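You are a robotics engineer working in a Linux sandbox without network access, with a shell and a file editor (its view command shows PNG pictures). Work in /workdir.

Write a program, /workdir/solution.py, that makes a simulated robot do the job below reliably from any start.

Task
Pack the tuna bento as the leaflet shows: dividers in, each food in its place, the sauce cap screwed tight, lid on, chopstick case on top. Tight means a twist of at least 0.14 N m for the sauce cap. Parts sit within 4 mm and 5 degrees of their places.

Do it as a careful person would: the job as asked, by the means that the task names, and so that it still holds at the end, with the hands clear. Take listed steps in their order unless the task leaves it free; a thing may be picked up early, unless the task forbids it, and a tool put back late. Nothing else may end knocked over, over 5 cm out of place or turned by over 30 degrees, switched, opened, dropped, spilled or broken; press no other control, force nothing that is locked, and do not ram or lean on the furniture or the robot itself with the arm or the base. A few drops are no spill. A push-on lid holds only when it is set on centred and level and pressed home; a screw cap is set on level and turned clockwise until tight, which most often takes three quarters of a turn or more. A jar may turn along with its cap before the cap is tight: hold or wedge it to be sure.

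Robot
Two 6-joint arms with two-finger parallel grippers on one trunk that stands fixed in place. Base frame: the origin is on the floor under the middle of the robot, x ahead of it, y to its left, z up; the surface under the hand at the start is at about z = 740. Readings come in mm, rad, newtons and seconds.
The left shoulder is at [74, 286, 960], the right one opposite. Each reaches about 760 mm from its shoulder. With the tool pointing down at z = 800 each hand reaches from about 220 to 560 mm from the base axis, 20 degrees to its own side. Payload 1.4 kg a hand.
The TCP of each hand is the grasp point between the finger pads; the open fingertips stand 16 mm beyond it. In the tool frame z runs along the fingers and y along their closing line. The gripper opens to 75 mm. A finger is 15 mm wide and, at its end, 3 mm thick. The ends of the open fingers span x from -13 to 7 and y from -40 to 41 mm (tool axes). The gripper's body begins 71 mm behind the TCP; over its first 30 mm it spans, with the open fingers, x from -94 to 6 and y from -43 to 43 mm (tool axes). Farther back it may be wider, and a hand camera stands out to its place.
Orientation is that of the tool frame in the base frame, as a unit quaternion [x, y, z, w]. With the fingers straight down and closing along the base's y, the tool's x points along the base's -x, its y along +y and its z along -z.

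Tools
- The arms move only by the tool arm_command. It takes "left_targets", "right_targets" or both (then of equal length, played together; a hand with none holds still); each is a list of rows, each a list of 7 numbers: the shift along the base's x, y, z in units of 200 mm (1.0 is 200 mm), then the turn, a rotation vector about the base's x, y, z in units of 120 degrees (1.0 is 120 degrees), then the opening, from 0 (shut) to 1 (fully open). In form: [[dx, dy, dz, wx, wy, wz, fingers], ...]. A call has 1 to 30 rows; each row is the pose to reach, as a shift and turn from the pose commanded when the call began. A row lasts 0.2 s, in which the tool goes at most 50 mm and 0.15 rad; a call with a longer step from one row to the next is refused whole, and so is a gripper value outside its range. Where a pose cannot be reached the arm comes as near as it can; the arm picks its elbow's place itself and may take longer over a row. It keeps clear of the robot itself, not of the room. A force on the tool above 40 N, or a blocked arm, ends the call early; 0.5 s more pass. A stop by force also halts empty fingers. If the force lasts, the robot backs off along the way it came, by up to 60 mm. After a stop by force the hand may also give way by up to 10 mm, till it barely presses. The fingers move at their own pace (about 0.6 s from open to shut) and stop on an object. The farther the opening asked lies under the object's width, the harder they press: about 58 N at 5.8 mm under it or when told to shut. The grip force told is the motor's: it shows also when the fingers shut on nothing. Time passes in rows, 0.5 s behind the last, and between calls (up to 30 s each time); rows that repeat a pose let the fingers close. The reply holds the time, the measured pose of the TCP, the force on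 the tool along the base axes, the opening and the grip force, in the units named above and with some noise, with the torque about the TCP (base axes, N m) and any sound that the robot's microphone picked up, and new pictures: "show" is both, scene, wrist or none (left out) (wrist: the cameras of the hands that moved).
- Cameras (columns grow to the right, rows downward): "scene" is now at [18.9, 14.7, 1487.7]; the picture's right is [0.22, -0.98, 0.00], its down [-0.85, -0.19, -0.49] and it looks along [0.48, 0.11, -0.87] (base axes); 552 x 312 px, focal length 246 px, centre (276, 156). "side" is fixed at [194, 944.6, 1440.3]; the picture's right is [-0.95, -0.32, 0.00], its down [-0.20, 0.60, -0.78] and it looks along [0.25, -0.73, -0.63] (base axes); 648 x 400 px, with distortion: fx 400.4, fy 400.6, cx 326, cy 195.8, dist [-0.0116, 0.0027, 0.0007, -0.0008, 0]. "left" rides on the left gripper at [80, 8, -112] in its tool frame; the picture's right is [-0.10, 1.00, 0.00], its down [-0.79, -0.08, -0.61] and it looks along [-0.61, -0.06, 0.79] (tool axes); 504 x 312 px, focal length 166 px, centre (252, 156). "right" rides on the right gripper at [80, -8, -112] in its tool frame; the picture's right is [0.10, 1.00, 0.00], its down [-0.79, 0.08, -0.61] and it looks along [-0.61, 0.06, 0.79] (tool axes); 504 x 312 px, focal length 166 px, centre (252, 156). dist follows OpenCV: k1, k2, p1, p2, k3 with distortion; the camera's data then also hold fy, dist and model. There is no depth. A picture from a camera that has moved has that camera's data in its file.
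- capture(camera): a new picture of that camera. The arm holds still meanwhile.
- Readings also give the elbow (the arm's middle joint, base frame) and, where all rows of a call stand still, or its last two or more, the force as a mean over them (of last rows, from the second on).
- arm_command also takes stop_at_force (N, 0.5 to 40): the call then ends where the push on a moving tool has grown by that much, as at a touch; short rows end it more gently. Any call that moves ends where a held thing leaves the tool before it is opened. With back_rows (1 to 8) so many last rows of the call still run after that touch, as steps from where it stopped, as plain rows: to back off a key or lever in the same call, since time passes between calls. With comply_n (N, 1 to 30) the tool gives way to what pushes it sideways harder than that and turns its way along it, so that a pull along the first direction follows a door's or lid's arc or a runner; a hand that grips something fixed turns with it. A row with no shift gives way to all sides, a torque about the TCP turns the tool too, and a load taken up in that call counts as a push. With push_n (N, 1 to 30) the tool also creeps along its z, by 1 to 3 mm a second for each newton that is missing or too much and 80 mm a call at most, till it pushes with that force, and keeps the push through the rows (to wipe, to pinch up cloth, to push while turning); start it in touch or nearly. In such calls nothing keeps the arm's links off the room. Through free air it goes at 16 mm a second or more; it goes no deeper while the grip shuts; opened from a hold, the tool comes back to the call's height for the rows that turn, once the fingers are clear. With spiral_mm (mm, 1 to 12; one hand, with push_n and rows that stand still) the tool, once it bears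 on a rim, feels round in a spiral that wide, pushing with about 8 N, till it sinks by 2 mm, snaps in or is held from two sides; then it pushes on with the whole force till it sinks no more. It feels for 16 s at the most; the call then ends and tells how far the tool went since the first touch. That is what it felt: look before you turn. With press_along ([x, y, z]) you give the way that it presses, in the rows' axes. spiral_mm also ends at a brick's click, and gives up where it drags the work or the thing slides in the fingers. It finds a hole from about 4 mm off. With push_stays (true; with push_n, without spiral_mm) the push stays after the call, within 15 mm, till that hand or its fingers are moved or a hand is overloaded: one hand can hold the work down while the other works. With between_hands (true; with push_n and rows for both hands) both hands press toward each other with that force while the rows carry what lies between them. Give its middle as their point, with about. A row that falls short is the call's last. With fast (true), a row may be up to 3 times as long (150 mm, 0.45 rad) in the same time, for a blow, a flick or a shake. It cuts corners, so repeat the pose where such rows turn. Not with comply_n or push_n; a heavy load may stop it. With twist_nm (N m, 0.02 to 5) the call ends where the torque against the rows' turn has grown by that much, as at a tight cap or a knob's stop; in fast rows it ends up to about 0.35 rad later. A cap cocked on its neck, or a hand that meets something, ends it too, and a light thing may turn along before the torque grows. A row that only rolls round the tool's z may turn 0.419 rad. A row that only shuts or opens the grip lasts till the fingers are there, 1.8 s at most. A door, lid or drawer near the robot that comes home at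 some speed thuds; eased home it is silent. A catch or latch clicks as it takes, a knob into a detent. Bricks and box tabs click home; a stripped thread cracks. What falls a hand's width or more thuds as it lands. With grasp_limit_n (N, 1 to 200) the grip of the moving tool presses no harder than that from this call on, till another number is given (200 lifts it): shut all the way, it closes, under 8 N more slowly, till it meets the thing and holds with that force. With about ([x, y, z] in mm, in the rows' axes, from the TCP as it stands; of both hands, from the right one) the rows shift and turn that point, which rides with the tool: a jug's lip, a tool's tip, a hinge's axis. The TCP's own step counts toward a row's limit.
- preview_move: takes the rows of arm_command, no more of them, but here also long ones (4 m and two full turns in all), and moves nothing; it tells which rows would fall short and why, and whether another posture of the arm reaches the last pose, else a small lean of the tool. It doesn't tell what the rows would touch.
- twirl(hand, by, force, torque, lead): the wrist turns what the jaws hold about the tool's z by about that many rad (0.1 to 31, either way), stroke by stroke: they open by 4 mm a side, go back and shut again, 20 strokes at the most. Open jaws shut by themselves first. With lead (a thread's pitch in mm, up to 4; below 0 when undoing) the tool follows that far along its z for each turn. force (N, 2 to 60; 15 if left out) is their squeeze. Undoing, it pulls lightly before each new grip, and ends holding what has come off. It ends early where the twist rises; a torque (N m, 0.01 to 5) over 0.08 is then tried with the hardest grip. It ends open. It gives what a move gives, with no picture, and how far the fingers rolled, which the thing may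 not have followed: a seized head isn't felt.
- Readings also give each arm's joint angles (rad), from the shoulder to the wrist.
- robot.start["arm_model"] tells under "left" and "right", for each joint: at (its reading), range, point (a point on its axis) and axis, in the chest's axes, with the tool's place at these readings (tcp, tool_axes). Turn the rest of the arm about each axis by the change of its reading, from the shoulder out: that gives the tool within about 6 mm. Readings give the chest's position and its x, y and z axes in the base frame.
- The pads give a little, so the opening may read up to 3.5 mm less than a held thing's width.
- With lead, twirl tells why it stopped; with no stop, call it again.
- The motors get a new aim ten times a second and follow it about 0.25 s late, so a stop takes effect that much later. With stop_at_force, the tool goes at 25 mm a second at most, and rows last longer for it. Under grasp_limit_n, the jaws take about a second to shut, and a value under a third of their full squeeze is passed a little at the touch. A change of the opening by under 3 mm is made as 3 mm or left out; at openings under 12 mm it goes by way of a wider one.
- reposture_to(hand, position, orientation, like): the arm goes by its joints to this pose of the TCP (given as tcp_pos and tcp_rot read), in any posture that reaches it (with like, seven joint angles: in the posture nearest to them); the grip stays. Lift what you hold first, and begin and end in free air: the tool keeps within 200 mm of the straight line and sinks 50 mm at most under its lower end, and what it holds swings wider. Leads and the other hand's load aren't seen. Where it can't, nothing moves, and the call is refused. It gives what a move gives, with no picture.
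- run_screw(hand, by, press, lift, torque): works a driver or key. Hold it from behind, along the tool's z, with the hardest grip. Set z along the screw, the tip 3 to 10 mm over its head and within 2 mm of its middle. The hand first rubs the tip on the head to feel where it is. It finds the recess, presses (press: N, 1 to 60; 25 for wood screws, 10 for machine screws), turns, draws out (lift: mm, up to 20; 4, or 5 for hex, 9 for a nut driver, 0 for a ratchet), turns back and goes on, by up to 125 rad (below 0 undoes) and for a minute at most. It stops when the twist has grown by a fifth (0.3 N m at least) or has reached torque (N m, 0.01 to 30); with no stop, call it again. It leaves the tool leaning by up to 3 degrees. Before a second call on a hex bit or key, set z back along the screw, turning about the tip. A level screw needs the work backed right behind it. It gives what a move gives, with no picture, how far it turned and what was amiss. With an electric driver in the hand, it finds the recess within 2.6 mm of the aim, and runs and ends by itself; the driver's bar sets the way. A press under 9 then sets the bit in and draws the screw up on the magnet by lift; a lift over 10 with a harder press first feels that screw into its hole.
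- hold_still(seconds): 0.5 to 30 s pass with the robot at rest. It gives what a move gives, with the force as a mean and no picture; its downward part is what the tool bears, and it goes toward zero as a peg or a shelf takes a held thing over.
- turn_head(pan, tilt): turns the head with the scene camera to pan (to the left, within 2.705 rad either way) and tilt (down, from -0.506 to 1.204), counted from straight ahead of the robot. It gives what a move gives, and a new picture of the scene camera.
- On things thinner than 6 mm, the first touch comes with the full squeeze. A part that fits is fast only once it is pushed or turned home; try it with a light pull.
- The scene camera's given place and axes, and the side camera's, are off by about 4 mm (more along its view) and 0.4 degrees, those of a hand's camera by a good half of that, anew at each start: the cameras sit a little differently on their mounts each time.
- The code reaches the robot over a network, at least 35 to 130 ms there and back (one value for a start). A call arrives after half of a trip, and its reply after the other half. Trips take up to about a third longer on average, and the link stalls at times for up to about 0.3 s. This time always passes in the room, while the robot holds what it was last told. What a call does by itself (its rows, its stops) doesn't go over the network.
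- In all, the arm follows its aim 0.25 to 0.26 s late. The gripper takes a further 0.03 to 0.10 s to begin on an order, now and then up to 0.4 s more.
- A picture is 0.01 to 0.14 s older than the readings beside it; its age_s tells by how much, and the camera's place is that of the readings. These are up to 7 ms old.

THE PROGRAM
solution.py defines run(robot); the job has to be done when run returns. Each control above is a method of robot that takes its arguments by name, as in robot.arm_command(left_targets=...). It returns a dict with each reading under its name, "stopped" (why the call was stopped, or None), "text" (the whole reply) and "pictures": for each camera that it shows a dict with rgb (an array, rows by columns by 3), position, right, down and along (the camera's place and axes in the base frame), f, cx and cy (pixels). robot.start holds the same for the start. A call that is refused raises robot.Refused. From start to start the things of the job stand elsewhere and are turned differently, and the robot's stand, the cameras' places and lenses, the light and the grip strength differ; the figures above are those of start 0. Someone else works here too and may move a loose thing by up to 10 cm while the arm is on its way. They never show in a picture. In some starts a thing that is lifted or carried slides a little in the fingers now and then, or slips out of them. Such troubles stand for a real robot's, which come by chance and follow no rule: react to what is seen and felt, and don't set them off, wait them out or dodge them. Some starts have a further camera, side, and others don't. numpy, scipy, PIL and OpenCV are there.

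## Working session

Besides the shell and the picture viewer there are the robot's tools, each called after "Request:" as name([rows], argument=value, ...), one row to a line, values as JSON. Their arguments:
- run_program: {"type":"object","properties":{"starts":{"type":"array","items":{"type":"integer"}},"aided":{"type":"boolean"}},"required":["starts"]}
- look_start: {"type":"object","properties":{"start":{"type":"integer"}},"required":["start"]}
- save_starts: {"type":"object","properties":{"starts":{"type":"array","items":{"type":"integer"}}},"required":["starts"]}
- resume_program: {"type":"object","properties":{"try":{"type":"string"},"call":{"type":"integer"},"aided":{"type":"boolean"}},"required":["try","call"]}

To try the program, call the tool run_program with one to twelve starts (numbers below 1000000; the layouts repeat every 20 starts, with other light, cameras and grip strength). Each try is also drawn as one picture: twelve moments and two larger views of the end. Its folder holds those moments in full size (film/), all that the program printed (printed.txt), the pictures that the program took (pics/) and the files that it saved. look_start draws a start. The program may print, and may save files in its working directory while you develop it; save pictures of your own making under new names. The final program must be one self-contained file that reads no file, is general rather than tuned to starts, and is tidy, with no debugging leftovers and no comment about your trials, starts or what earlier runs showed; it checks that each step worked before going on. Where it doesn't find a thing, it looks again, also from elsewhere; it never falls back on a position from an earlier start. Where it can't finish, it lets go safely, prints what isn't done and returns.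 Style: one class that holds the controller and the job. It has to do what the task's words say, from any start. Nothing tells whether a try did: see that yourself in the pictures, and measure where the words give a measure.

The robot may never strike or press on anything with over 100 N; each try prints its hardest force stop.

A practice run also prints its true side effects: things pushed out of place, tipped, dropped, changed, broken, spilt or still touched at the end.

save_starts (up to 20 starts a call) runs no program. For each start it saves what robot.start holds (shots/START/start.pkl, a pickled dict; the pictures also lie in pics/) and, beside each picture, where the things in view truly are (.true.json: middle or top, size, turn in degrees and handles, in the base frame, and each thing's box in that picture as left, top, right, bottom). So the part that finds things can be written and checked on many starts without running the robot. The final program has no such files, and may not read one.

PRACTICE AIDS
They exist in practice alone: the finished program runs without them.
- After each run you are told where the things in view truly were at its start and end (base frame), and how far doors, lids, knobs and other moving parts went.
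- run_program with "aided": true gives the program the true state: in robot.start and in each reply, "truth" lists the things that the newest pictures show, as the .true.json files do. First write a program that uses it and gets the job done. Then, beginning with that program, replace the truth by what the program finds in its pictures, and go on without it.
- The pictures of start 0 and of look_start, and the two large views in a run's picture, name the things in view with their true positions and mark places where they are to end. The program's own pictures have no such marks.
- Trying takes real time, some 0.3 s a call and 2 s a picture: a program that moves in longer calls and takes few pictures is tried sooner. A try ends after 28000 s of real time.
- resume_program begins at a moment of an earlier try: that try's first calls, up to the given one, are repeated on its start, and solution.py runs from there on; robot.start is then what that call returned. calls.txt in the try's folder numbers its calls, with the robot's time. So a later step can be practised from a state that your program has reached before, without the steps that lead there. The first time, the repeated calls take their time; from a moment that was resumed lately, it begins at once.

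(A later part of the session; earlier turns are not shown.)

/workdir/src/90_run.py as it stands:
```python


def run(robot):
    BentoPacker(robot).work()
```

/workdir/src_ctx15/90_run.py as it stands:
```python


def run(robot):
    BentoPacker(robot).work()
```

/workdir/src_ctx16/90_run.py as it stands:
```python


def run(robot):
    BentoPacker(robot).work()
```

Request:
run_program(starts=[421,423,464,446,484,486,482,490,493,494,496,497], aided=true)

```text
start 421: the program ran to its end; ended at 982 s after 499 calls; force stops 0; side effects: bento cross1 is still touched; picture: runs/051_start421/film.png
truly, at the start (base frame, mm): bento box middle [482.0, 255.0, 777.0], turned 80.0 degrees; long divider middle [343.0, 170.0, 767.0], turned -90.0 degrees; bento lid middle [364.0, 567.0, 761.0], turned -178.0 degrees; short divider middle [305.0, 170.0, 767.0], turned -90.0 degrees; short divider middle [267.0, 170.0, 767.0], turned -90.0 degrees; rice ball middle [608.0, -26.0, 754.0], turned 62.0 degrees; omelette slice middle [510.0, -155.0, 761.0], turned -90.0 degrees; cucumber roll middle [329.0, -116.0, 762.0], turned -41.0 degrees; rice ball middle [589.0, -168.0, 754.0], turned 172.0 degrees; omelette slice middle [396.0, -182.0, 761.0], turned -70.0 degrees; cucumber roll middle [460.0, -284.0, 757.0], turned 36.0 degrees; seared tuna slice middle [306.0, -287.0, 753.0], turned 54.0 degrees; seared tuna slice middle [430.0, -115.0, 758.0], turned -90.0 degrees; seared tuna slice middle [456.0, -175.0, 758.0], turned -3.0 degrees; bean cup middle [322.0, -199.0, 763.0], turned -81.0 degrees; ginger cup middle [280.0, -23.0, 763.0], turned -59.0 degrees
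truly, at the end (base frame, mm): bento box middle [461.0, 303.0, 777.0], turned 91.0 degrees; long divider middle [461.0, 303.0, 777.0], turned -89.0 degrees; bento lid middle [365.0, 567.0, 761.0], turned -178.0 degrees; short divider middle [306.0, 170.0, 767.0], turned -90.0 degrees; short divider middle [462.0, 267.0, 794.0], turned 1.0 degrees; rice ball middle [608.0, -26.0, 754.0], turned 62.0 degrees; omelette slice middle [511.0, -155.0, 761.0], turned -90.0 degrees; cucumber roll middle [330.0, -116.0, 762.0], turned -41.0 degrees; rice ball middle [589.0, -168.0, 754.0], turned 173.0 degrees; omelette slice middle [397.0, -182.0, 761.0], turned -70.0 degrees; cucumber roll middle [460.0, -286.0, 757.0], turned 38.0 degrees; seared tuna slice middle [307.0, -288.0, 753.0], turned 56.0 degrees; seared tuna slice middle [431.0, -115.0, 758.0], turned -90.0 degrees; seared tuna slice middle [457.0, -175.0, 758.0], turned -3.0 degrees; bean cup middle [323.0, -199.0, 763.0], turned -81.0 degrees; ginger cup middle [281.0, -23.0, 763.0], turned -59.0 degrees
[499] t=981 done box KeyError: 'too many setbacks' real 1377 cpu 87

start 423: the program ran to its end; ended at 525 s after 304 calls; force stops 0; side effects: none; picture: runs/051_start423/film.png
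truly, at the start (base frame, mm): bento box middle [562.0, 216.0, 777.0], turned -90.0 degrees; long divider middle [435.0, 217.0, 767.0], turned -90.0 degrees; bento lid middle [524.0, 598.0, 761.0], turned 168.0 degrees; short divider middle [397.0, 218.0, 767.0], turned -90.0 degrees; short divider middle [359.0, 218.0, 767.0], turned -90.0 degrees; rice ball middle [689.0, -12.0, 755.0], turned -10.0 degrees; omelette slice middle [615.0, -102.0, 761.0], turned -64.0 degrees; cucumber roll middle [338.0, -105.0, 762.0], turned -167.0 degrees; rice ball middle [636.0, -213.0, 764.0], turned 129.0 degrees; omelette slice middle [560.0, -201.0, 761.0], turned 59.0 degrees; cucumber roll middle [447.0, -34.0, 762.0], turned 105.0 degrees; seared tuna slice middle [399.0, -112.0, 758.0], turned -176.0 degrees; seared tuna slice middle [519.0, -68.0, 758.0], turned -90.0 degrees; seared tuna slice middle [504.0, -127.0, 758.0], turned 145.0 degrees; bean cup middle [360.0, 77.0, 763.0], turned -26.0 degrees; ginger cup middle [390.0, -193.0, 763.0], turned 129.0 degrees
truly, at the end (base frame, mm): bento box middle [479.0, 499.0, 777.0], turned -61.0 degrees; long divider middle [479.0, 499.0, 777.0], turned -61.0 degrees; bento lid middle [413.0, 818.0, 751.0], turned -90.0 degrees; short divider middle [459.0, 535.0, 777.0], turned 30.0 degrees; short divider middle [499.0, 464.0, 777.0], turned 29.0 degrees; rice ball middle [689.0, -12.0, 755.0], turned -10.0 degrees; omelette slice middle [615.0, -102.0, 761.0], turned -64.0 degrees; cucumber roll middle [338.0, -105.0, 762.0], turned -167.0 degrees; rice ball middle [636.0, -213.0, 764.0], turned 129.0 degrees; omelette slice middle [560.0, -201.0, 761.0], turned 59.0 degrees; cucumber roll middle [447.0,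 -34.0, 762.0], turned 105.0 degrees; seared tuna slice middle [399.0, -112.0, 758.0], turned -176.0 degrees; seared tuna slice middle [519.0, -68.0, 758.0], turned -90.0 degrees; seared tuna slice middle [504.0, -127.0, 758.0], turned 145.0 degrees; bean cup middle [360.0, 77.0, 763.0], turned -26.0 degrees; ginger cup middle [390.0, -193.0, 763.0], turned 129.0 degrees
[304] t=524 done dividers  real 659 cpu 77

start 464: the program ran to its end; ended at 511 s after 265 calls; force stops 0; side effects: none; picture: runs/051_start464/film.png
truly, at the start (base frame, mm): bento box middle [470.0, 20.0, 777.0], turned -90.0 degrees; long divider middle [343.0, 20.0, 767.0], turned -90.0 degrees; bento lid middle [344.0, 408.0, 761.0], turned 9.0 degrees; short divider middle [305.0, 20.0, 767.0], turned -90.0 degrees; short divider middle [267.0, 20.0, 767.0], turned -90.0 degrees; rice ball middle [601.0, -179.0, 754.0], turned 128.0 degrees; omelette slice middle [410.0, -382.0, 761.0], turned -42.0 degrees; cucumber roll middle [224.0, -105.0, 757.0], turned -155.0 degrees; rice ball middle [589.0, -266.0, 760.0], turned 82.0 degrees; omelette slice middle [541.0, -374.0, 761.0], turned 114.0 degrees; cucumber roll middle [271.0, -264.0, 762.0], turned 25.0 degrees; seared tuna slice middle [292.0, -363.0, 758.0], turned 40.0 degrees; seared tuna slice middle [430.0, -265.0, 758.0], turned -90.0 degrees; seared tuna slice middle [514.0, -289.0, 758.0], turned 47.0 degrees; bean cup middle [258.0, -167.0, 763.0], turned 153.0 degrees; ginger cup middle [340.0, -152.0, 763.0], turned 27.0 degrees
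truly, at the end (base frame, mm): bento box middle [461.0, 274.0, 777.0], turned -90.0 degrees; long divider middle [462.0, 274.0, 777.0], turned -90.0 degrees; bento lid middle [391.0, 588.0, 751.0], turned 0.0 degrees; short divider middle [462.0, 315.0, 777.0], turned 0.0 degrees; short divider middle [462.0, 234.0, 777.0], turned -1.0 degrees; rice ball middle [601.0, -179.0, 754.0], turned 128.0 degrees; omelette slice middle [410.0, -382.0, 761.0], turned -42.0 degrees; cucumber roll middle [224.0, -105.0, 757.0], turned -156.0 degrees; rice ball middle [589.0, -266.0, 760.0], turned 82.0 degrees; omelette slice middle [541.0, -374.0, 761.0], turned 114.0 degrees; cucumber roll middle [271.0, -264.0, 762.0], turned 25.0 degrees; seared tuna slice middle [292.0, -363.0, 758.0], turned 40.0 degrees; seared tuna slice middle [430.0, -265.0, 758.0], turned -90.0 degrees; seared tuna slice middle [514.0, -289.0, 758.0], turned 47.0 degrees; bean cup middle [258.0, -167.0, 763.0], turned 153.0 degrees; ginger cup middle [340.0, -152.0, 763.0], turned 27.0 degrees
[265] t=511 done dividers  real 578 cpu 64

start 446: the program ran to its end; ended at 581 s after 270 calls; force stops 0; side effects: none; picture: runs/051_start446/film.png
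truly, at the start (base frame, mm): bento box middle [565.0, 139.0, 777.0], turned -91.0 degrees; long divider middle [438.0, 140.0, 767.0], turned -91.0 degrees; bento lid middle [603.0, 519.0, 761.0], turned 32.0 degrees; short divider middle [400.0, 140.0, 767.0], turned -91.0 degrees; short divider middle [362.0, 141.0, 767.0], turned -91.0 degrees; rice ball middle [677.0, -285.0, 760.0], turned -68.0 degrees; omelette slice middle [497.0, -279.0, 761.0], turned -54.0 degrees; cucumber roll middle [488.0, -115.0, 762.0], turned -118.0 degrees; rice ball middle [694.0, 53.0, 754.0], turned 68.0 degrees; omelette slice middle [603.0, -273.0, 761.0], turned 148.0 degrees; cucumber roll middle [309.0, -259.0, 755.0], turned 85.0 degrees; seared tuna slice middle [501.0, -53.0, 758.0], turned -125.0 degrees; seared tuna slice middle [614.0, -195.0, 758.0], turned 66.0 degrees; seared tuna slice middle [546.0, -171.0, 758.0], turned -4.0 degrees; bean cup middle [358.0, -192.0, 763.0], turned -67.0 degrees; ginger cup middle [400.0, -262.0, 763.0], turned -169.0 degrees
truly, at the end (base frame, mm): bento box middle [466.0, 423.0, 777.0], turned -76.0 degrees; long divider middle [466.0, 422.0, 777.0], turned -76.0 degrees; bento lid middle [414.0, 720.0, 751.0], turned 90.0 degrees; short divider middle [400.0, 140.0, 767.0], turned -91.0 degrees; short divider middle [375.0, 162.0, 761.0], turned -92.0 degrees; rice ball middle [678.0, -285.0, 760.0], turned -68.0 degrees; omelette slice middle [497.0, -279.0, 761.0], turned -54.0 degrees; cucumber roll middle [488.0, -115.0, 762.0], turned -118.0 degrees; rice ball middle [694.0, 53.0, 754.0], turned 68.0 degrees; omelette slice middle [603.0, -273.0, 761.0], turned 148.0 degrees; cucumber roll middle [309.0, -259.0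, 755.0], turned 85.0 degrees; seared tuna slice middle [501.0, -53.0, 758.0], turned -125.0 degrees; seared tuna slice middle [614.0, -195.0, 758.0], turned 66.0 degrees; seared tuna slice middle [546.0, -171.0, 758.0], turned -4.0 degrees; bean cup middle [358.0, -192.0, 763.0], turned -67.0 degrees; ginger cup middle [400.0, -262.0, 763.0], turned -169.0 degrees
[270] t=581 done box KeyError: 'too many setbacks' real 628 cpu 105

start 484: the program ran to its end; ended at 1954 s after 988 calls; force stops 0; side effects: none; picture: runs/051_start484/film.png
truly, at the start (base frame, mm): bento box middle [470.0, 20.0, 777.0], turned -90.0 degrees; long divider middle [343.0, 20.0, 767.0], turned -90.0 degrees; bento lid middle [344.0, 408.0, 761.0], turned 9.0 degrees; short divider middle [305.0, 20.0, 767.0], turned -90.0 degrees; short divider middle [267.0, 20.0, 767.0], turned -90.0 degrees; rice ball middle [601.0, -179.0, 754.0], turned 128.0 degrees; omelette slice middle [410.0, -382.0, 761.0], turned -42.0 degrees; cucumber roll middle [224.0, -105.0, 757.0], turned -155.0 degrees; rice ball middle [589.0, -266.0, 760.0], turned 82.0 degrees; omelette slice middle [541.0, -374.0, 761.0], turned 114.0 degrees; cucumber roll middle [271.0, -264.0, 762.0], turned 25.0 degrees; seared tuna slice middle [292.0, -363.0, 758.0], turned 40.0 degrees; seared tuna slice middle [430.0, -265.0, 758.0], turned -90.0 degrees; seared tuna slice middle [514.0, -289.0, 758.0], turned 47.0 degrees; bean cup middle [258.0, -167.0, 763.0], turned 153.0 degrees; ginger cup middle [340.0, -152.0, 763.0], turned 27.0 degrees
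truly, at the end (base frame, mm): bento box middle [457.0, 275.0, 777.0], turned -90.0 degrees; long divider middle [457.0, 274.0, 777.0], turned -90.0 degrees; bento lid middle [389.0, 591.0, 751.0], turned 0.0 degrees; short divider middle [458.0, 315.0, 777.0], turned 0.0 degrees; short divider middle [457.0, 234.0, 777.0], turned 0.0 degrees; rice ball middle [487.0, 252.0, 790.0], turned 89.0 degrees; omelette slice middle [499.0, 212.0, 771.0], turned -90.0 degrees; cucumber roll middle [224.0, -105.0, 757.0], turned -156.0 degrees; rice ball middle [589.0, -266.0, 760.0], turned 82.0 degrees; omelette slice middle [499.0, 177.0, 771.0], turned 90.0 degrees; cucumber roll middle [271.0, -264.0, 762.0], turned 25.0 degrees; seared tuna slice middle [500.0, 298.0, 768.0], turned 90.0 degrees; seared tuna slice middle [499.0, 252.0, 768.0], turned 89.0 degrees; seared tuna slice middle [500.0, 275.0, 768.0], turned 90.0 degrees; bean cup middle [258.0, -167.0, 763.0], turned 153.0 degrees; ginger cup middle [340.0, -152.0, 763.0], turned 27.0 degrees
[988] t=1954 done omelette KeyError: 'too many sweeps' real 1821 cpu 151

start 486: the program ran to its end; ended at 1233 s after 622 calls; force stops 0; side effects: bento box on the floor; bento long on the floor; bento cross0 on the floor; bento cross1 on the floor; bento tuna0 on the floor; picture: runs/051_start486/film.png
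truly, at the start (base frame, mm): bento box middle [565.0, 139.0, 777.0], turned -91.0 degrees; long divider middle [438.0, 140.0, 767.0], turned -91.0 degrees; bento lid middle [603.0, 518.0, 761.0], turned 32.0 degrees; short divider middle [400.0, 140.0, 767.0], turned -91.0 degrees; short divider middle [362.0, 141.0, 767.0], turned -91.0 degrees; rice ball middle [677.0, -285.0, 760.0], turned -68.0 degrees; omelette slice middle [496.0, -279.0, 761.0], turned -54.0 degrees; cucumber roll middle [488.0, -116.0, 762.0], turned -118.0 degrees; rice ball middle [694.0, 53.0, 754.0], turned 68.0 degrees; omelette slice middle [603.0, -273.0, 761.0], turned 148.0 degrees; cucumber roll middle [309.0, -259.0, 755.0], turned 85.0 degrees; seared tuna slice middle [501.0, -53.0, 758.0], turned -125.0 degrees; seared tuna slice middle [614.0, -195.0, 758.0], turned 66.0 degrees; seared tuna slice middle [546.0, -171.0, 758.0], turned -4.0 degrees; bean cup middle [358.0, -192.0, 763.0], turned -67.0 degrees; ginger cup middle [400.0, -262.0, 763.0], turned -169.0 degrees
truly, at the end (base frame, mm): bento box middle [-123.0, 458.0, 27.0], turned -128.0 degrees; long divider middle [-123.0, 459.0, 27.0], turned -128.0 degrees; bento lid middle [413.0, 719.0, 751.0], turned 90.0 degrees; short divider middle [-98.0, 490.0, 27.0], turned -38.0 degrees; short divider middle [-148.0, 427.0, 27.0], turned -33.0 degrees; rice ball middle [678.0, -285.0, 760.0], turned -68.0 degrees; omelette slice middle [497.0, -279.0, 761.0], turned -54.0 degrees; cucumber roll middle [488.0, -116.0, 762.0], turned -118.0 degrees; rice ball middle [694.0, 53.0, 754.0], turned 68.0 degrees; omelette slice middle [603.0, -273.0, 761.0], turned 148.0 degrees; cucumber roll middle [309.0,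 -259.0, 755.0], turned 85.0 degrees; seared tuna slice middle [202.0, 282.0, 11.0], turned -161.0 degrees; seared tuna slice middle [614.0, -195.0, 758.0], turned 66.0 degrees; seared tuna slice middle [546.0, -171.0, 758.0], turned -4.0 degrees; bean cup middle [358.0, -192.0, 763.0], turned -67.0 degrees; ginger cup middle [400.0, -262.0, 763.0], turned -169.0 degrees
[622] t=1233 done fan KeyError: 'too many sweeps' real 1457 cpu 113

start 482: the program ran to its end; ended at 1857 s after 1078 calls; force stops 0; side effects: none; picture: runs/051_start482/film.png
truly, at the start (base frame, mm): bento box middle [511.0, 63.0, 775.0], turned 166.0 degrees; long divider middle [343.0, 20.0, 767.0], turned -90.0 degrees; bento lid middle [440.0, 440.0, 761.0], turned 128.0 degrees; short divider middle [305.0, 20.0, 767.0], turned -90.0 degrees; short divider middle [267.0, 20.0, 767.0], turned -90.0 degrees; rice ball middle [586.0, -246.0, 754.0], turned -179.0 degrees; omelette slice middle [506.0, -267.0, 761.0], turned -69.0 degrees; cucumber roll middle [288.0, -438.0, 756.0], turned 46.0 degrees; rice ball middle [502.0, -103.0, 764.0], turned -106.0 degrees; omelette slice middle [540.0, -323.0, 761.0], turned -22.0 degrees; cucumber roll middle [419.0, -438.0, 756.0], turned -163.0 degrees; seared tuna slice middle [252.0, -195.0, 758.0], turned 42.0 degrees; seared tuna slice middle [388.0, -266.0, 758.0], turned 99.0 degrees; seared tuna slice middle [415.0, -386.0, 758.0], turned 88.0 degrees; bean cup middle [275.0, -375.0, 763.0], turned -39.0 degrees; ginger cup middle [352.0, -336.0, 763.0], turned -116.0 degrees
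truly, at the end (base frame, mm): bento box middle [461.0, 300.0, 777.0], turned -90.0 degrees; long divider middle [461.0, 300.0, 777.0], turned 90.0 degrees; bento lid middle [393.0, 585.0, 751.0], turned 165.0 degrees; short divider middle [460.0, 260.0, 777.0], turned 0.0 degrees; short divider middle [461.0, 340.0, 777.0], turned 0.0 degrees; rice ball middle [268.0, 397.0, 765.0], turned 49.0 degrees; omelette slice middle [502.0, 235.0, 771.0], turned -90.0 degrees; cucumber roll middle [288.0, -438.0, 756.0], turned 46.0 degrees; rice ball middle [503.0, 397.0, 774.0], turned -90.0 degrees; omelette slice middle [502.0, 201.0, 771.0], turned -90.0 degrees; cucumber roll middle [419.0, -438.0, 756.0], turned -163.0 degrees; seared tuna slice middle [502.0, 324.0, 768.0], turned -91.0 degrees; seared tuna slice middle [503.0, 275.0, 768.0], turned -90.0 degrees; seared tuna slice middle [505.0, 301.0, 768.0], turned 90.0 degrees; bean cup middle [275.0, -375.0, 763.0], turned -39.0 degrees; ginger cup middle [352.0, -336.0, 763.0], turned -116.0 degrees
[1078] t=1857 done omelette RuntimeError: placing the rice ball did not succeed real 2030 cpu 191

start 490: the program ran to its end; ended at 1995 s after 1155 calls; force stops 0; side effects: none; picture: runs/051_start490/film.png
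truly, at the start (base frame, mm): bento box middle [625.0, 52.0, 777.0], turned -91.0 degrees; long divider middle [498.0, 53.0, 767.0], turned -91.0 degrees; bento lid middle [534.0, 442.0, 761.0], turned 82.0 degrees; short divider middle [460.0, 53.0, 767.0], turned -91.0 degrees; short divider middle [422.0, 54.0, 767.0], turned -91.0 degrees; rice ball middle [643.0, -121.0, 764.0], turned 156.0 degrees; omelette slice middle [560.0, -352.0, 761.0], turned 30.0 degrees; cucumber roll middle [383.0, -68.0, 758.0], turned -99.0 degrees; rice ball middle [738.0, -346.0, 754.0], turned 3.0 degrees; omelette slice middle [625.0, -345.0, 761.0], turned 129.0 degrees; cucumber roll middle [480.0, -173.0, 762.0], turned -135.0 degrees; seared tuna slice middle [579.0, -129.0, 758.0], turned -114.0 degrees; seared tuna slice middle [553.0, -285.0, 758.0], turned 39.0 degrees; seared tuna slice middle [653.0, -281.0, 758.0], turned 8.0 degrees; bean cup middle [443.0, -258.0, 763.0], turned -95.0 degrees; ginger cup middle [392.0, -255.0, 763.0], turned 175.0 degrees
truly, at the end (base frame, mm): bento box middle [500.0, 351.0, 777.0], turned -90.0 degrees; long divider middle [500.0, 351.0, 777.0], turned 90.0 degrees; bento lid middle [499.0, 352.0, 810.0], turned 90.0 degrees; short divider middle [501.0, 391.0, 777.0], turned 0.0 degrees; short divider middle [500.0, 310.0, 777.0], turned 0.0 degrees; rice ball middle [543.0, 448.0, 774.0], turned -91.0 degrees; omelette slice middle [542.0, 286.0, 771.0], turned -90.0 degrees; cucumber roll middle [458.0, 451.0, 772.0], turned 171.0 degrees; rice ball middle [542.0, 413.0, 774.0], turned -90.0 degrees; omelette slice middle [541.0, 252.0, 771.0], turned -90.0 degrees; cucumber roll middle [457.0, 414.0, 772.0],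 turned -135.0 degrees; seared tuna slice middle [543.0, 375.0, 768.0], turned -90.0 degrees; seared tuna slice middle [543.0, 327.0, 768.0], turned 90.0 degrees; seared tuna slice middle [544.0, 350.0, 768.0], turned -90.0 degrees; bean cup middle [458.0, 368.0, 773.0], turned -170.0 degrees; ginger cup middle [457.0, 333.0, 773.0], turned 164.0 degrees
[1155] t=1995 done case  real 2204 cpu 138

start 493: the program ran to its end; ended at 1997 s after 1145 calls; force stops 0; side effects: none; picture: runs/051_start493/film.png
truly, at the start (base frame, mm): bento box middle [506.0, 69.0, 775.0], turned -13.0 degrees; long divider middle [343.0, 20.0, 767.0], turned -90.0 degrees; bento lid middle [418.0, 441.0, 761.0], turned -178.0 degrees; short divider middle [305.0, 20.0, 767.0], turned -90.0 degrees; short divider middle [267.0, 20.0, 767.0], turned -90.0 degrees; rice ball middle [596.0, -368.0, 755.0], turned 5.0 degrees; omelette slice middle [486.0, -332.0, 761.0], turned 89.0 degrees; cucumber roll middle [440.0, -143.0, 762.0], turned -164.0 degrees; rice ball middle [602.0, -179.0, 754.0], turned -78.0 degrees; omelette slice middle [517.0, -395.0, 761.0], turned -95.0 degrees; cucumber roll middle [357.0, -343.0, 762.0], turned 163.0 degrees; seared tuna slice middle [369.0, -142.0, 758.0], turned 101.0 degrees; seared tuna slice middle [430.0, -265.0, 758.0], turned -90.0 degrees; seared tuna slice middle [430.0, -325.0, 758.0], turned -90.0 degrees; bean cup middle [287.0, -280.0, 763.0], turned 65.0 degrees; ginger cup middle [427.0, -433.0, 758.0], turned 48.0 degrees
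truly, at the end (base frame, mm): bento box middle [462.0, 275.0, 777.0], turned 90.0 degrees; long divider middle [462.0, 276.0, 777.0], turned 90.0 degrees; bento lid middle [461.0, 276.0, 810.0], turned -90.0 degrees; short divider middle [463.0, 235.0, 777.0], turned 1.0 degrees; short divider middle [462.0, 316.0, 777.0], turned 1.0 degrees; rice ball middle [420.0, 212.0, 774.0], turned 90.0 degrees; omelette slice middle [418.0, 338.0, 771.0], turned -89.0 degrees; cucumber roll middle [505.0, 178.0, 772.0], turned 33.0 degrees; rice ball middle [419.0, 177.0, 774.0], turned 90.0 degrees; omelette slice middle [419.0, 372.0, 771.0], turned -90.0 degrees; cucumber roll middle [506.0, 214.0, 772.0], turned -76.0 degrees; seared tuna slice middle [418.0, 251.0, 768.0], turned 91.0 degrees; seared tuna slice middle [420.0, 299.0, 768.0], turned -90.0 degrees; seared tuna slice middle [419.0, 275.0, 768.0], turned 90.0 degrees; bean cup middle [506.0, 256.0, 773.0], turned -130.0 degrees; ginger cup middle [504.0, 294.0, 773.0], turned 139.0 degrees
[1145] t=1997 done case  real 2257 cpu 110

start 494: the program ran to its end; ended at 2135 s after 1122 calls; force stops 0; side effects: none; picture: runs/051_start494/film.png
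truly, at the start (base frame, mm): bento box middle [500.0, 11.0, 775.0], turned 174.0 degrees; long divider middle [338.0, 29.0, 767.0], turned -91.0 degrees; bento lid middle [437.0, 419.0, 761.0], turned -103.0 degrees; short divider middle [300.0, 30.0, 767.0], turned -91.0 degrees; short divider middle [262.0, 30.0, 767.0], turned -91.0 degrees; rice ball middle [559.0, -200.0, 764.0], turned -158.0 degrees; omelette slice middle [520.0, -284.0, 761.0], turned 77.0 degrees; cucumber roll middle [344.0, -139.0, 762.0], turned 119.0 degrees; rice ball middle [573.0, -395.0, 761.0], turned -107.0 degrees; omelette slice middle [501.0, -357.0, 761.0], turned -91.0 degrees; cucumber roll middle [256.0, -367.0, 762.0], turned 25.0 degrees; seared tuna slice middle [397.0, -218.0, 758.0], turned 31.0 degrees; seared tuna slice middle [414.0, -318.0, 758.0], turned 40.0 degrees; seared tuna slice middle [425.0, -392.0, 758.0], turned 94.0 degrees; bean cup middle [342.0, -296.0, 763.0], turned -91.0 degrees; ginger cup middle [311.0, -424.0, 758.0], turned 99.0 degrees
truly, at the end (base frame, mm): bento box middle [458.0, 301.0, 777.0], turned -90.0 degrees; long divider middle [458.0, 301.0, 777.0], turned 90.0 degrees; bento lid middle [459.0, 300.0, 810.0], turned 90.0 degrees; short divider middle [458.0, 260.0, 777.0], turned 0.0 degrees; short divider middle [458.0, 342.0, 777.0], turned 0.0 degrees; rice ball middle [500.0, 398.0, 774.0], turned 90.0 degrees; omelette slice middle [500.0, 238.0, 771.0], turned -90.0 degrees; cucumber roll middle [416.0, 399.0, 772.0], turned -165.0 degrees; rice ball middle [500.0, 362.0, 774.0], turned 90.0 degrees; omelette slice middle [502.0, 203.0, 771.0], turned 90.0 degrees; cucumber roll middle [416.0, 363.0, 772.0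], turned -18.0 degrees; seared tuna slice middle [500.0, 325.0, 768.0], turned 90.0 degrees; seared tuna slice middle [499.0, 276.0, 768.0], turned 90.0 degrees; seared tuna slice middle [501.0, 300.0, 768.0], turned -90.0 degrees; bean cup middle [416.0, 321.0, 773.0], turned -165.0 degrees; ginger cup middle [414.0, 281.0, 773.0], turned -147.0 degrees
[1122] t=2134 done case  real 2295 cpu 119

start 496: the program ran to its end; ended at 1144 s after 483 calls; force stops 0; side effects: none; picture: runs/051_start496/film.png
truly, at the start (base frame, mm): bento box middle [520.0, 48.0, 777.0], turned -112.0 degrees; long divider middle [343.0, 20.0, 767.0], turned -90.0 degrees; bento lid middle [396.0, 412.0, 761.0], turned -96.0 degrees; short divider middle [305.0, 20.0, 767.0], turned -90.0 degrees; short divider middle [267.0, 20.0, 767.0], turned -90.0 degrees; rice ball middle [562.0, -166.0, 764.0], turned -125.0 degrees; omelette slice middle [480.0, -277.0, 761.0], turned 84.0 degrees; cucumber roll middle [442.0, -201.0, 762.0], turned -15.0 degrees; rice ball middle [589.0, -358.0, 760.0], turned -62.0 degrees; omelette slice middle [510.0, -365.0, 761.0], turned -90.0 degrees; cucumber roll middle [258.0, -274.0, 762.0], turned -25.0 degrees; seared tuna slice middle [228.0, -378.0, 751.0], turned -179.0 degrees; seared tuna slice middle [421.0, -321.0, 758.0], turned -69.0 degrees; seared tuna slice middle [405.0, -375.0, 758.0], turned -65.0 degrees; bean cup middle [225.0, -215.0, 758.0], turned 17.0 degrees; ginger cup middle [346.0, -155.0, 763.0], turned 117.0 degrees
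truly, at the end (base frame, mm): bento box middle [457.0, 287.0, 777.0], turned -90.0 degrees; long divider middle [279.0, -18.0, 787.0], turned -179.0 degrees; bento lid middle [387.0, 589.0, 751.0], turned -180.0 degrees; short divider middle [303.0, 20.0, 767.0], turned -90.0 degrees; short divider middle [267.0, 20.0, 767.0], turned -90.0 degrees; rice ball middle [562.0, -166.0, 764.0], turned -125.0 degrees; omelette slice middle [480.0, -277.0, 761.0], turned 84.0 degrees; cucumber roll middle [442.0, -201.0, 762.0], turned -15.0 degrees; rice ball middle [589.0, -358.0, 760.0], turned -62.0 degrees; omelette slice middle [510.0, -365.0, 761.0], turned -90.0 degrees; cucumber roll middle [258.0, -274.0, 762.0], turned -25.0 degrees; seared tuna slice middle [228.0, -378.0, 751.0], turned -179.0 degrees; seared tuna slice middle [421.0, -321.0, 758.0], turned -69.0 degrees; seared tuna slice middle [405.0, -375.0, 758.0], turned -65.0 degrees; bean cup middle [225.0, -215.0, 758.0], turned 16.0 degrees; ginger cup middle [346.0, -155.0, 763.0], turned 117.0 degrees
[483] t=1144 done box KeyError: 'too many sweeps' real 1050 cpu 140

start 497: the program ran to its end; ended at 2431 s after 1241 calls; force stops 0; side effects: none; picture: runs/051_start497/film.png
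truly, at the start (base frame, mm): bento box middle [566.0, 81.0, 777.0], turned -90.0 degrees; long divider middle [439.0, 81.0, 767.0], turned -90.0 degrees; bento lid middle [506.0, 452.0, 761.0], turned 178.0 degrees; short divider middle [401.0, 81.0, 767.0], turned -90.0 degrees; short divider middle [363.0, 81.0, 767.0], turned -90.0 degrees; rice ball middle [689.0, -221.0, 759.0], turned -92.0 degrees; omelette slice middle [551.0, -248.0, 761.0], turned -99.0 degrees; cucumber roll middle [337.0, -143.0, 762.0], turned 6.0 degrees; rice ball middle [700.0, -76.0, 754.0], turned 15.0 degrees; omelette slice middle [628.0, -291.0, 761.0], turned 112.0 degrees; cucumber roll middle [369.0, -334.0, 762.0], turned 0.0 degrees; seared tuna slice middle [342.0, -36.0, 758.0], turned 52.0 degrees; seared tuna slice middle [621.0, -227.0, 758.0], turned -69.0 degrees; seared tuna slice middle [532.0, -301.0, 758.0], turned 39.0 degrees; bean cup middle [470.0, -160.0, 763.0], turned 10.0 degrees; ginger cup middle [540.0, -358.0, 763.0], turned 2.0 degrees
truly, at the end (base frame, mm): bento box middle [478.0, 378.0, 777.0], turned -75.0 degrees; long divider middle [479.0, 379.0, 777.0], turned -75.0 degrees; bento lid middle [408.0, 663.0, 751.0], turned -90.0 degrees; short divider middle [468.0, 417.0, 777.0], turned 15.0 degrees; short divider middle [489.0, 340.0, 777.0], turned 15.0 degrees; rice ball middle [503.0, 449.0, 774.0], turned 105.0 degrees; omelette slice middle [536.0, 329.0, 771.0], turned -75.0 degrees; cucumber roll middle [411.0, 461.0, 772.0], turned 96.0 degrees; rice ball middle [494.0, 484.0, 774.0], turned -75.0 degrees; omelette slice middle [546.0, 296.0, 771.0], turned -75.0 degrees; cucumber roll middle [421.0, 425.0, 772.0], turned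 15.0 degrees; seared tuna slice middle [514.0, 412.0, 768.0], turned 105.0 degrees; seared tuna slice middle [522.0, 388.0, 768.0], turned 103.0 degrees; seared tuna slice middle [525.0, 366.0, 768.0], turned -76.0 degrees; bean cup middle [431.0, 385.0, 773.0], turned 47.0 degrees; ginger cup middle [441.0, 351.0, 773.0], turned -73.0 degrees
[1241] t=2431 done rolls KeyError: 'too many sweeps' real 2340 cpu 245
```

```bash
cd /workdir && for s in 484 486 482 490 493 494 496 497; do echo "--- $s"; grep -E "FORCED|^[a-z][a-z ]*: | OFF |left the tool" runs/051_start$s/log.txt | grep -v "slipped out" | sed 's/placing the //; s/\.0\b//g' | uniq -c | cut -c5-170 | head -16; done
```

```text
--- 484
  1 [104] FORCED DROP lid left [386, 587.9, 771] [([387, 588, 751], 0, 0)]
  1 box: the left hand was stopped on its way
  1 box: the box is not where it was
  1 [279] FORCED DROP tuna right [288.8, -363, 827.1] [([304, -368, 758], 40, 0), ([430, -265, 758], -90, 0), ([514, -289, 758], 47, 0)]
  1 [405] FORCED DROP tuna right [435.8, -103.4, 827.8] [([500, 298, 768], 90, 0), ([499, 251, 768], 90, 0), ([466, -155, 758], 30, 0)]
  1 [561] FORCED DROP omelette left [350.5, 18.9, 830.6] [([499, 212, 771], -90, 0), ([349, 15, 761], 50, 0)]
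  1 [663] FORCED DROP rice ball left [499.8, 309, 843.3] [([487, 252, 790], 89, 0), ([589, -266, 760], 82, 18)]
  2 rice ball: no hand can take the rice ball
  2 rice ball: the rice ball is not to be found
  1 rice ball: no hand can take the rice ball
  1 rice ball: the rice ball is not to be found
--- 486
  1 [146] FORCED DROP box left [394.1, 403.8, 836.7] [([461, 418, 784], -75, 5)]
  1 [299] FORCED DROP tuna left [364.2, -103, 826.4] [([364, -128, 758], -87, 0), ([614, -195, 758], 66, 0), ([546, -171, 758], -4, 0)]
  1 tuna: the tuna does not get down to its place
  1 tuna: the divided box is not where it was
  5 tuna: the divided box is not to be found
--- 482
  1 [189] FORCED DROP short divider left [384, 169.1, 854] [([305, 20, 767], -90, 0), ([368, 104, 767], -60, 0)]
  1 [501] FORCED DROP omelette left [501.7, 198.4, 820.6] [([502, 235, 771], -90, 0), ([503, 203, 771], -90, 0)]
  1 [613] FORCED DROP rice ball right [503.1, -95.6, 831] [([586, -246, 754], -179, 0), ([506, -101, 764], -106, 0)]
  1 [692] FORCED DROP rice ball right [594.8, -243.7, 835.2] [([621, -247, 755], 175, 90), ([503, 397, 774], -90, 0)]
--- 490
  1 [105] t=262.3 arm_command {'stopped': 'stopped in row 6 (left hand): the held thing left the tool; the commanded pose is now the measured one'}
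  1 [435] FORCED DROP omelette right [408.1, 66.1, 834.8] [([429, 39, 761], 50, 0), ([625, -345, 761], 129, 0)]
  1 [507] FORCED DROP omelette right [402.8, 65, 834.2] [([542, 286, 771], -90, 0), ([414, 52, 761], 92, 0)]
  1 [647] FORCED DROP rice ball right [416.6, 50.1, 834.6] [([543, 448, 774], -91, 0), ([425, 47, 764], 98, 0)]
--- 493
  1 [200] FORCED DROP short divider left [384.5, 153.5, 854.8] [([305, 20, 767], -90, 0), ([372, 102, 767], -57, 0)]
  1 [260] FORCED DROP short divider left [307, 37.6, 838.6] [([305, 20, 767], -90, 0), ([462, 315, 777], 1, 0)]
  1 [796] FORCED DROP roll left [518, 91.5, 843.8] [([508, 44, 762], 173, 0), ([357, -343, 762], 163, 0)]
--- 494
  1 [527] FORCED DROP rice ball right [426.7, -56.2, 829.6] [([445, -77, 764], 142, 0), ([659, -365, 754], -101, 0)]
  1 rice ball: the rice ball is not where it was
  1 [682] FORCED DROP ginger cup left [342.2, 18.6, 841.7] [([338, 32, 763], -162, 0)]
  1 [808] FORCED DROP roll right [357.4, -34.7, 838.5] [([416, 399, 772], -165, 0), ([366, -77, 762], -32, 0)]
  1 [825] t=1476.1 arm_command {'stopped': 'stopped in row 6 (left hand): the held thing left the tool; the commanded pose is now the measured one'}
--- 496
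  1 [152] t=322.3 arm_command {'stopped': 'stopped in row 6 (left hand): the held thing left the tool; the commanded pose is now the measured one'}
  1 [197] FORCED DROP long divider left [273.5, 18.6, 936.6] [([279, -18, 787], -179, 90)]
  5 long divider: the long divider is not to be found
--- 497
  1 [360] FORCED DROP tuna left [352.2, -33.8, 828.9] [([514, 410, 768], 105, 0), ([359, -30, 758], -131, 0)]
  1 [402] t=725 OFF tuna [3.3 0.4 0. ] yaw 0.1 tilt 0  true [3. 0. 0.] yaw 0 tilt 0
  1 [406] t=729 OFF tuna [ 3.3  0.3 -0. ] yaw 0.3 tilt 0  true [3. 0. 0.] yaw 0 tilt 0
  1 [515] FORCED DROP omelette left [360.3, -28.6, 831.1] [([536, 329, 771], -75, 0), ([358, -30, 761], 89, 0)]
  1 [800] FORCED DROP bean cup left [462.8, 187.9, 837.3] [([445, 122, 763], 62, 0)]
  1 [940] FORCED DROP pot right [415.3, -73.4, 827.6] []
  5 pot: the pot is not to be found
```

```bash
cd /workdir; ls; wc -l src/*; cat build.sh; cat lg.sh; cat sb.sh; df -h /workdir | tail -1
```

```text
__pycache__
build.sh
ctl.py
dev.py
exp
geo.py
harness.py
kin.py
lg.sh
lib.py
mk.sh
mock.py
mont.py
pics
runs
sb.sh
shots
solution.py
src
src_ctx10
src_ctx11
src_ctx12
src_ctx13
src_ctx14
src_ctx15
src_ctx16
src_ctx4
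src_ctx5
src_ctx6
src_ctx7
src_ctx8
src_ctx9
start0
summ.py
tmp
up.py
    75 src/00_head.py
   106 src/05_arm.py
   161 src/10_shapes.py
   290 src/15_vision.py
    55 src/16_room.py
   106 src/17_match.py
    96 src/18_grips.py
   174 src/20_class.py
   173 src/25_track.py
   282 src/27_find.py
   137 src/30_plan.py
   388 src/35_hands.py
   636 src/40_job.py
     4 src/90_run.py
  2683 total
#!/bin/bash
# ./build.sh            -> final solution.py ; ./build.sh exp/NAME.py -> solution.py with dev harness
cd /workdir; cat src/[0-8]*.py > lib.py
if [ -z "$1" ]; then cat lib.py src/90_run.py > solution.py
elif [ "$1" != lib ]; then (echo "import os; os.environ['OMP_NUM_THREADS']=os.environ['OPENBLAS_NUM_THREADS']='1'"; cat lib.py harness.py "$1") > solution.py; fi
#!/bin/bash
# lg.sh RUN_START PHASE [lines] : log from that phase on
r=runs/${1/_/_start}; echo "--- $1"; sed -n "/===== $2/,\$p" $r/log.txt | grep -v '^  \|^Trace\|^$\|^During\|state saved' | sed 's/ t=[0-9.]*//; s/  */ /g' | cut -c1-230 | head -${3:-60}
#!/bin/bash
# sb.sh RUN [starts] : phases, setbacks, misplacements
for d in runs/$1_start*; do n=${d##*start}; if [ -n "$2" ] && [[ ! " $2 " =~ " $n " ]]; then continue; fi
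echo "--- $n: $(grep '] t=.*=====' $d/log.txt | sed 's/ t=[0-9]* ===== /:/; s/\[//; s/\]//' | tr '\n' ' ')"
grep -v '^  \|^Trace\|^$\|^During\|state saved\|=====' $d/log.txt | awk '/^\[/{n=$1} /^[a-z][a-z ]*: /&&!/^head/{print n,$0} / OFF |REFUSED|heard|stopped.:|out of reach|table views/{print}' | sed 's/ t=[0-9.]*//; s/  */ /g; s/placing the //' | cut -c1-150; done
/dev/vda        252G  6.5G   75G   9% /
```

```bash
cd /workdir; ./lg.sh 051_486 tuna 200 | cut -c1-220
```

```text
--- 051_486
[261] ===== tuna
[261] PICK tuna right [497.1 -66.7 758.1] tilt 0 tool tilt 0 askew 0 open 42/22 cost 0.4/2.4 -> [ 348.7 -133.9 758. ] yaw 90 tilt 0
[273] grasp miss [-0.5 0. 0.2 -0.3 0.3 0.4] width 20.9 force 5.2
[282] PICK tuna left [ 351.4 -134.8 758. ] tilt 0 tool tilt 25 askew 0 open 64/44 cost 0.9/4.0 -> [513.5 439.2 771.1] yaw -78 tilt 5
[297] grasp miss [ 0.5 -0.7 0.4 0.2 -0.4 0.3] width 42.7 force 4.1
[299] FORCED DROP tuna left [364.2, -103.0, 826.4] [([364.0, -128.0, 758.0], -87.0, 0), ([614.0, -195.0, 758.0], 66.0, 0), ([546.0, -171.0, 758.0], -4.0, 0)]
[299] arm_command {'stopped': 'forced drop'}
placing the tuna: the tuna slipped out of the fingers
[299] setback 1
[307] see tuna FAILED -0.53 0.88
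[307] see tuna FAILED 0.19 0.96
[307] look for tuna [ 355.4 -134.2 758. ] 30 from 301 0.54 tilt 0
[307] PICK tuna left [ 354.6 -137.5 757.8] tilt 0 tool tilt 25 askew 0 open 64/44 cost 1.0/4.1 -> [513.4 439.1 770.9] yaw -78 tilt 5
[319] grasp miss [-0.4 -0.1 -2. 0.4 -0.1 -0.1] width 43.2 force 2.8
placing the tuna: the tuna does not get down to its place
[343] setback 2
[344] PICK tuna left [446.8 125.6 758. ] tilt 0 tool tilt 0 askew 0 open 64/44 cost 0.1/1.3 -> [514.3 438.8 770.8] yaw 102 tilt 5
[354] grasp miss [-1.2 1.1 -0.9 -0.3 -0.6 0.2] width 42.0 force 6.4
[389] release [ 0.3 0.4 2.8 0.4 -0.3 0.1] width 42.2 true [ 1. -2. -0.] yaw 0 tilt 5
[392] see divided box FAILED 0.59 0.06
[392] see divided box FAILED 0.57 0.04
placing the tuna: the divided box is not where it was
[392] setback 3
[398] see case FAILED 1.00 0.07
[398] see divided box FAILED 0.37 0.04
[398] see divided box FAILED 0.60 0.05
[398] see divided box FAILED 0.13 0.13
[398] see divided box FAILED 0.38 0.05
[398] see divided box FAILED 0.61 0.07
[398] see divided box FAILED 0.51 0.11
[398] look for divided box [479.2 405.7 784. ] 140 from 392 0.00 
[398] table views
[406] see lid FAILED -0.77 0.10
[421] table views
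[428] see lid FAILED -0.54 0.27
placing the tuna: the divided box is not to be found
[444] setback 4
[444] table views
[451] see lid FAILED -0.88 0.08
[466] table views
[470] see case FAILED 1.00 0.01
placing the tuna: the divided box is not to be found
[489] setback 5
[489] table views
[511] table views
[518] see lid FAILED -0.26 0.11
[520] see case FAILED -0.73 0.16
placing the tuna: the divided box is not to be found
[533] setback 6
[533] table views
[540] see lid FAILED -0.39 0.06
[556] table views
[561] see lid FAILED -1.00 0.14
placing the tuna: the divided box is not to be found
[578] setback 7
[578] table views
[600] table views
[607] see case FAILED 0.94 0.12
[611] see lid FAILED -0.95 0.12
[613] arm_command {'heard': 'thud, thud, thud'}
placing the tuna: the divided box is not to be found
[622] setback 8
[622] table views
KeyError: 'too many sweeps'
```

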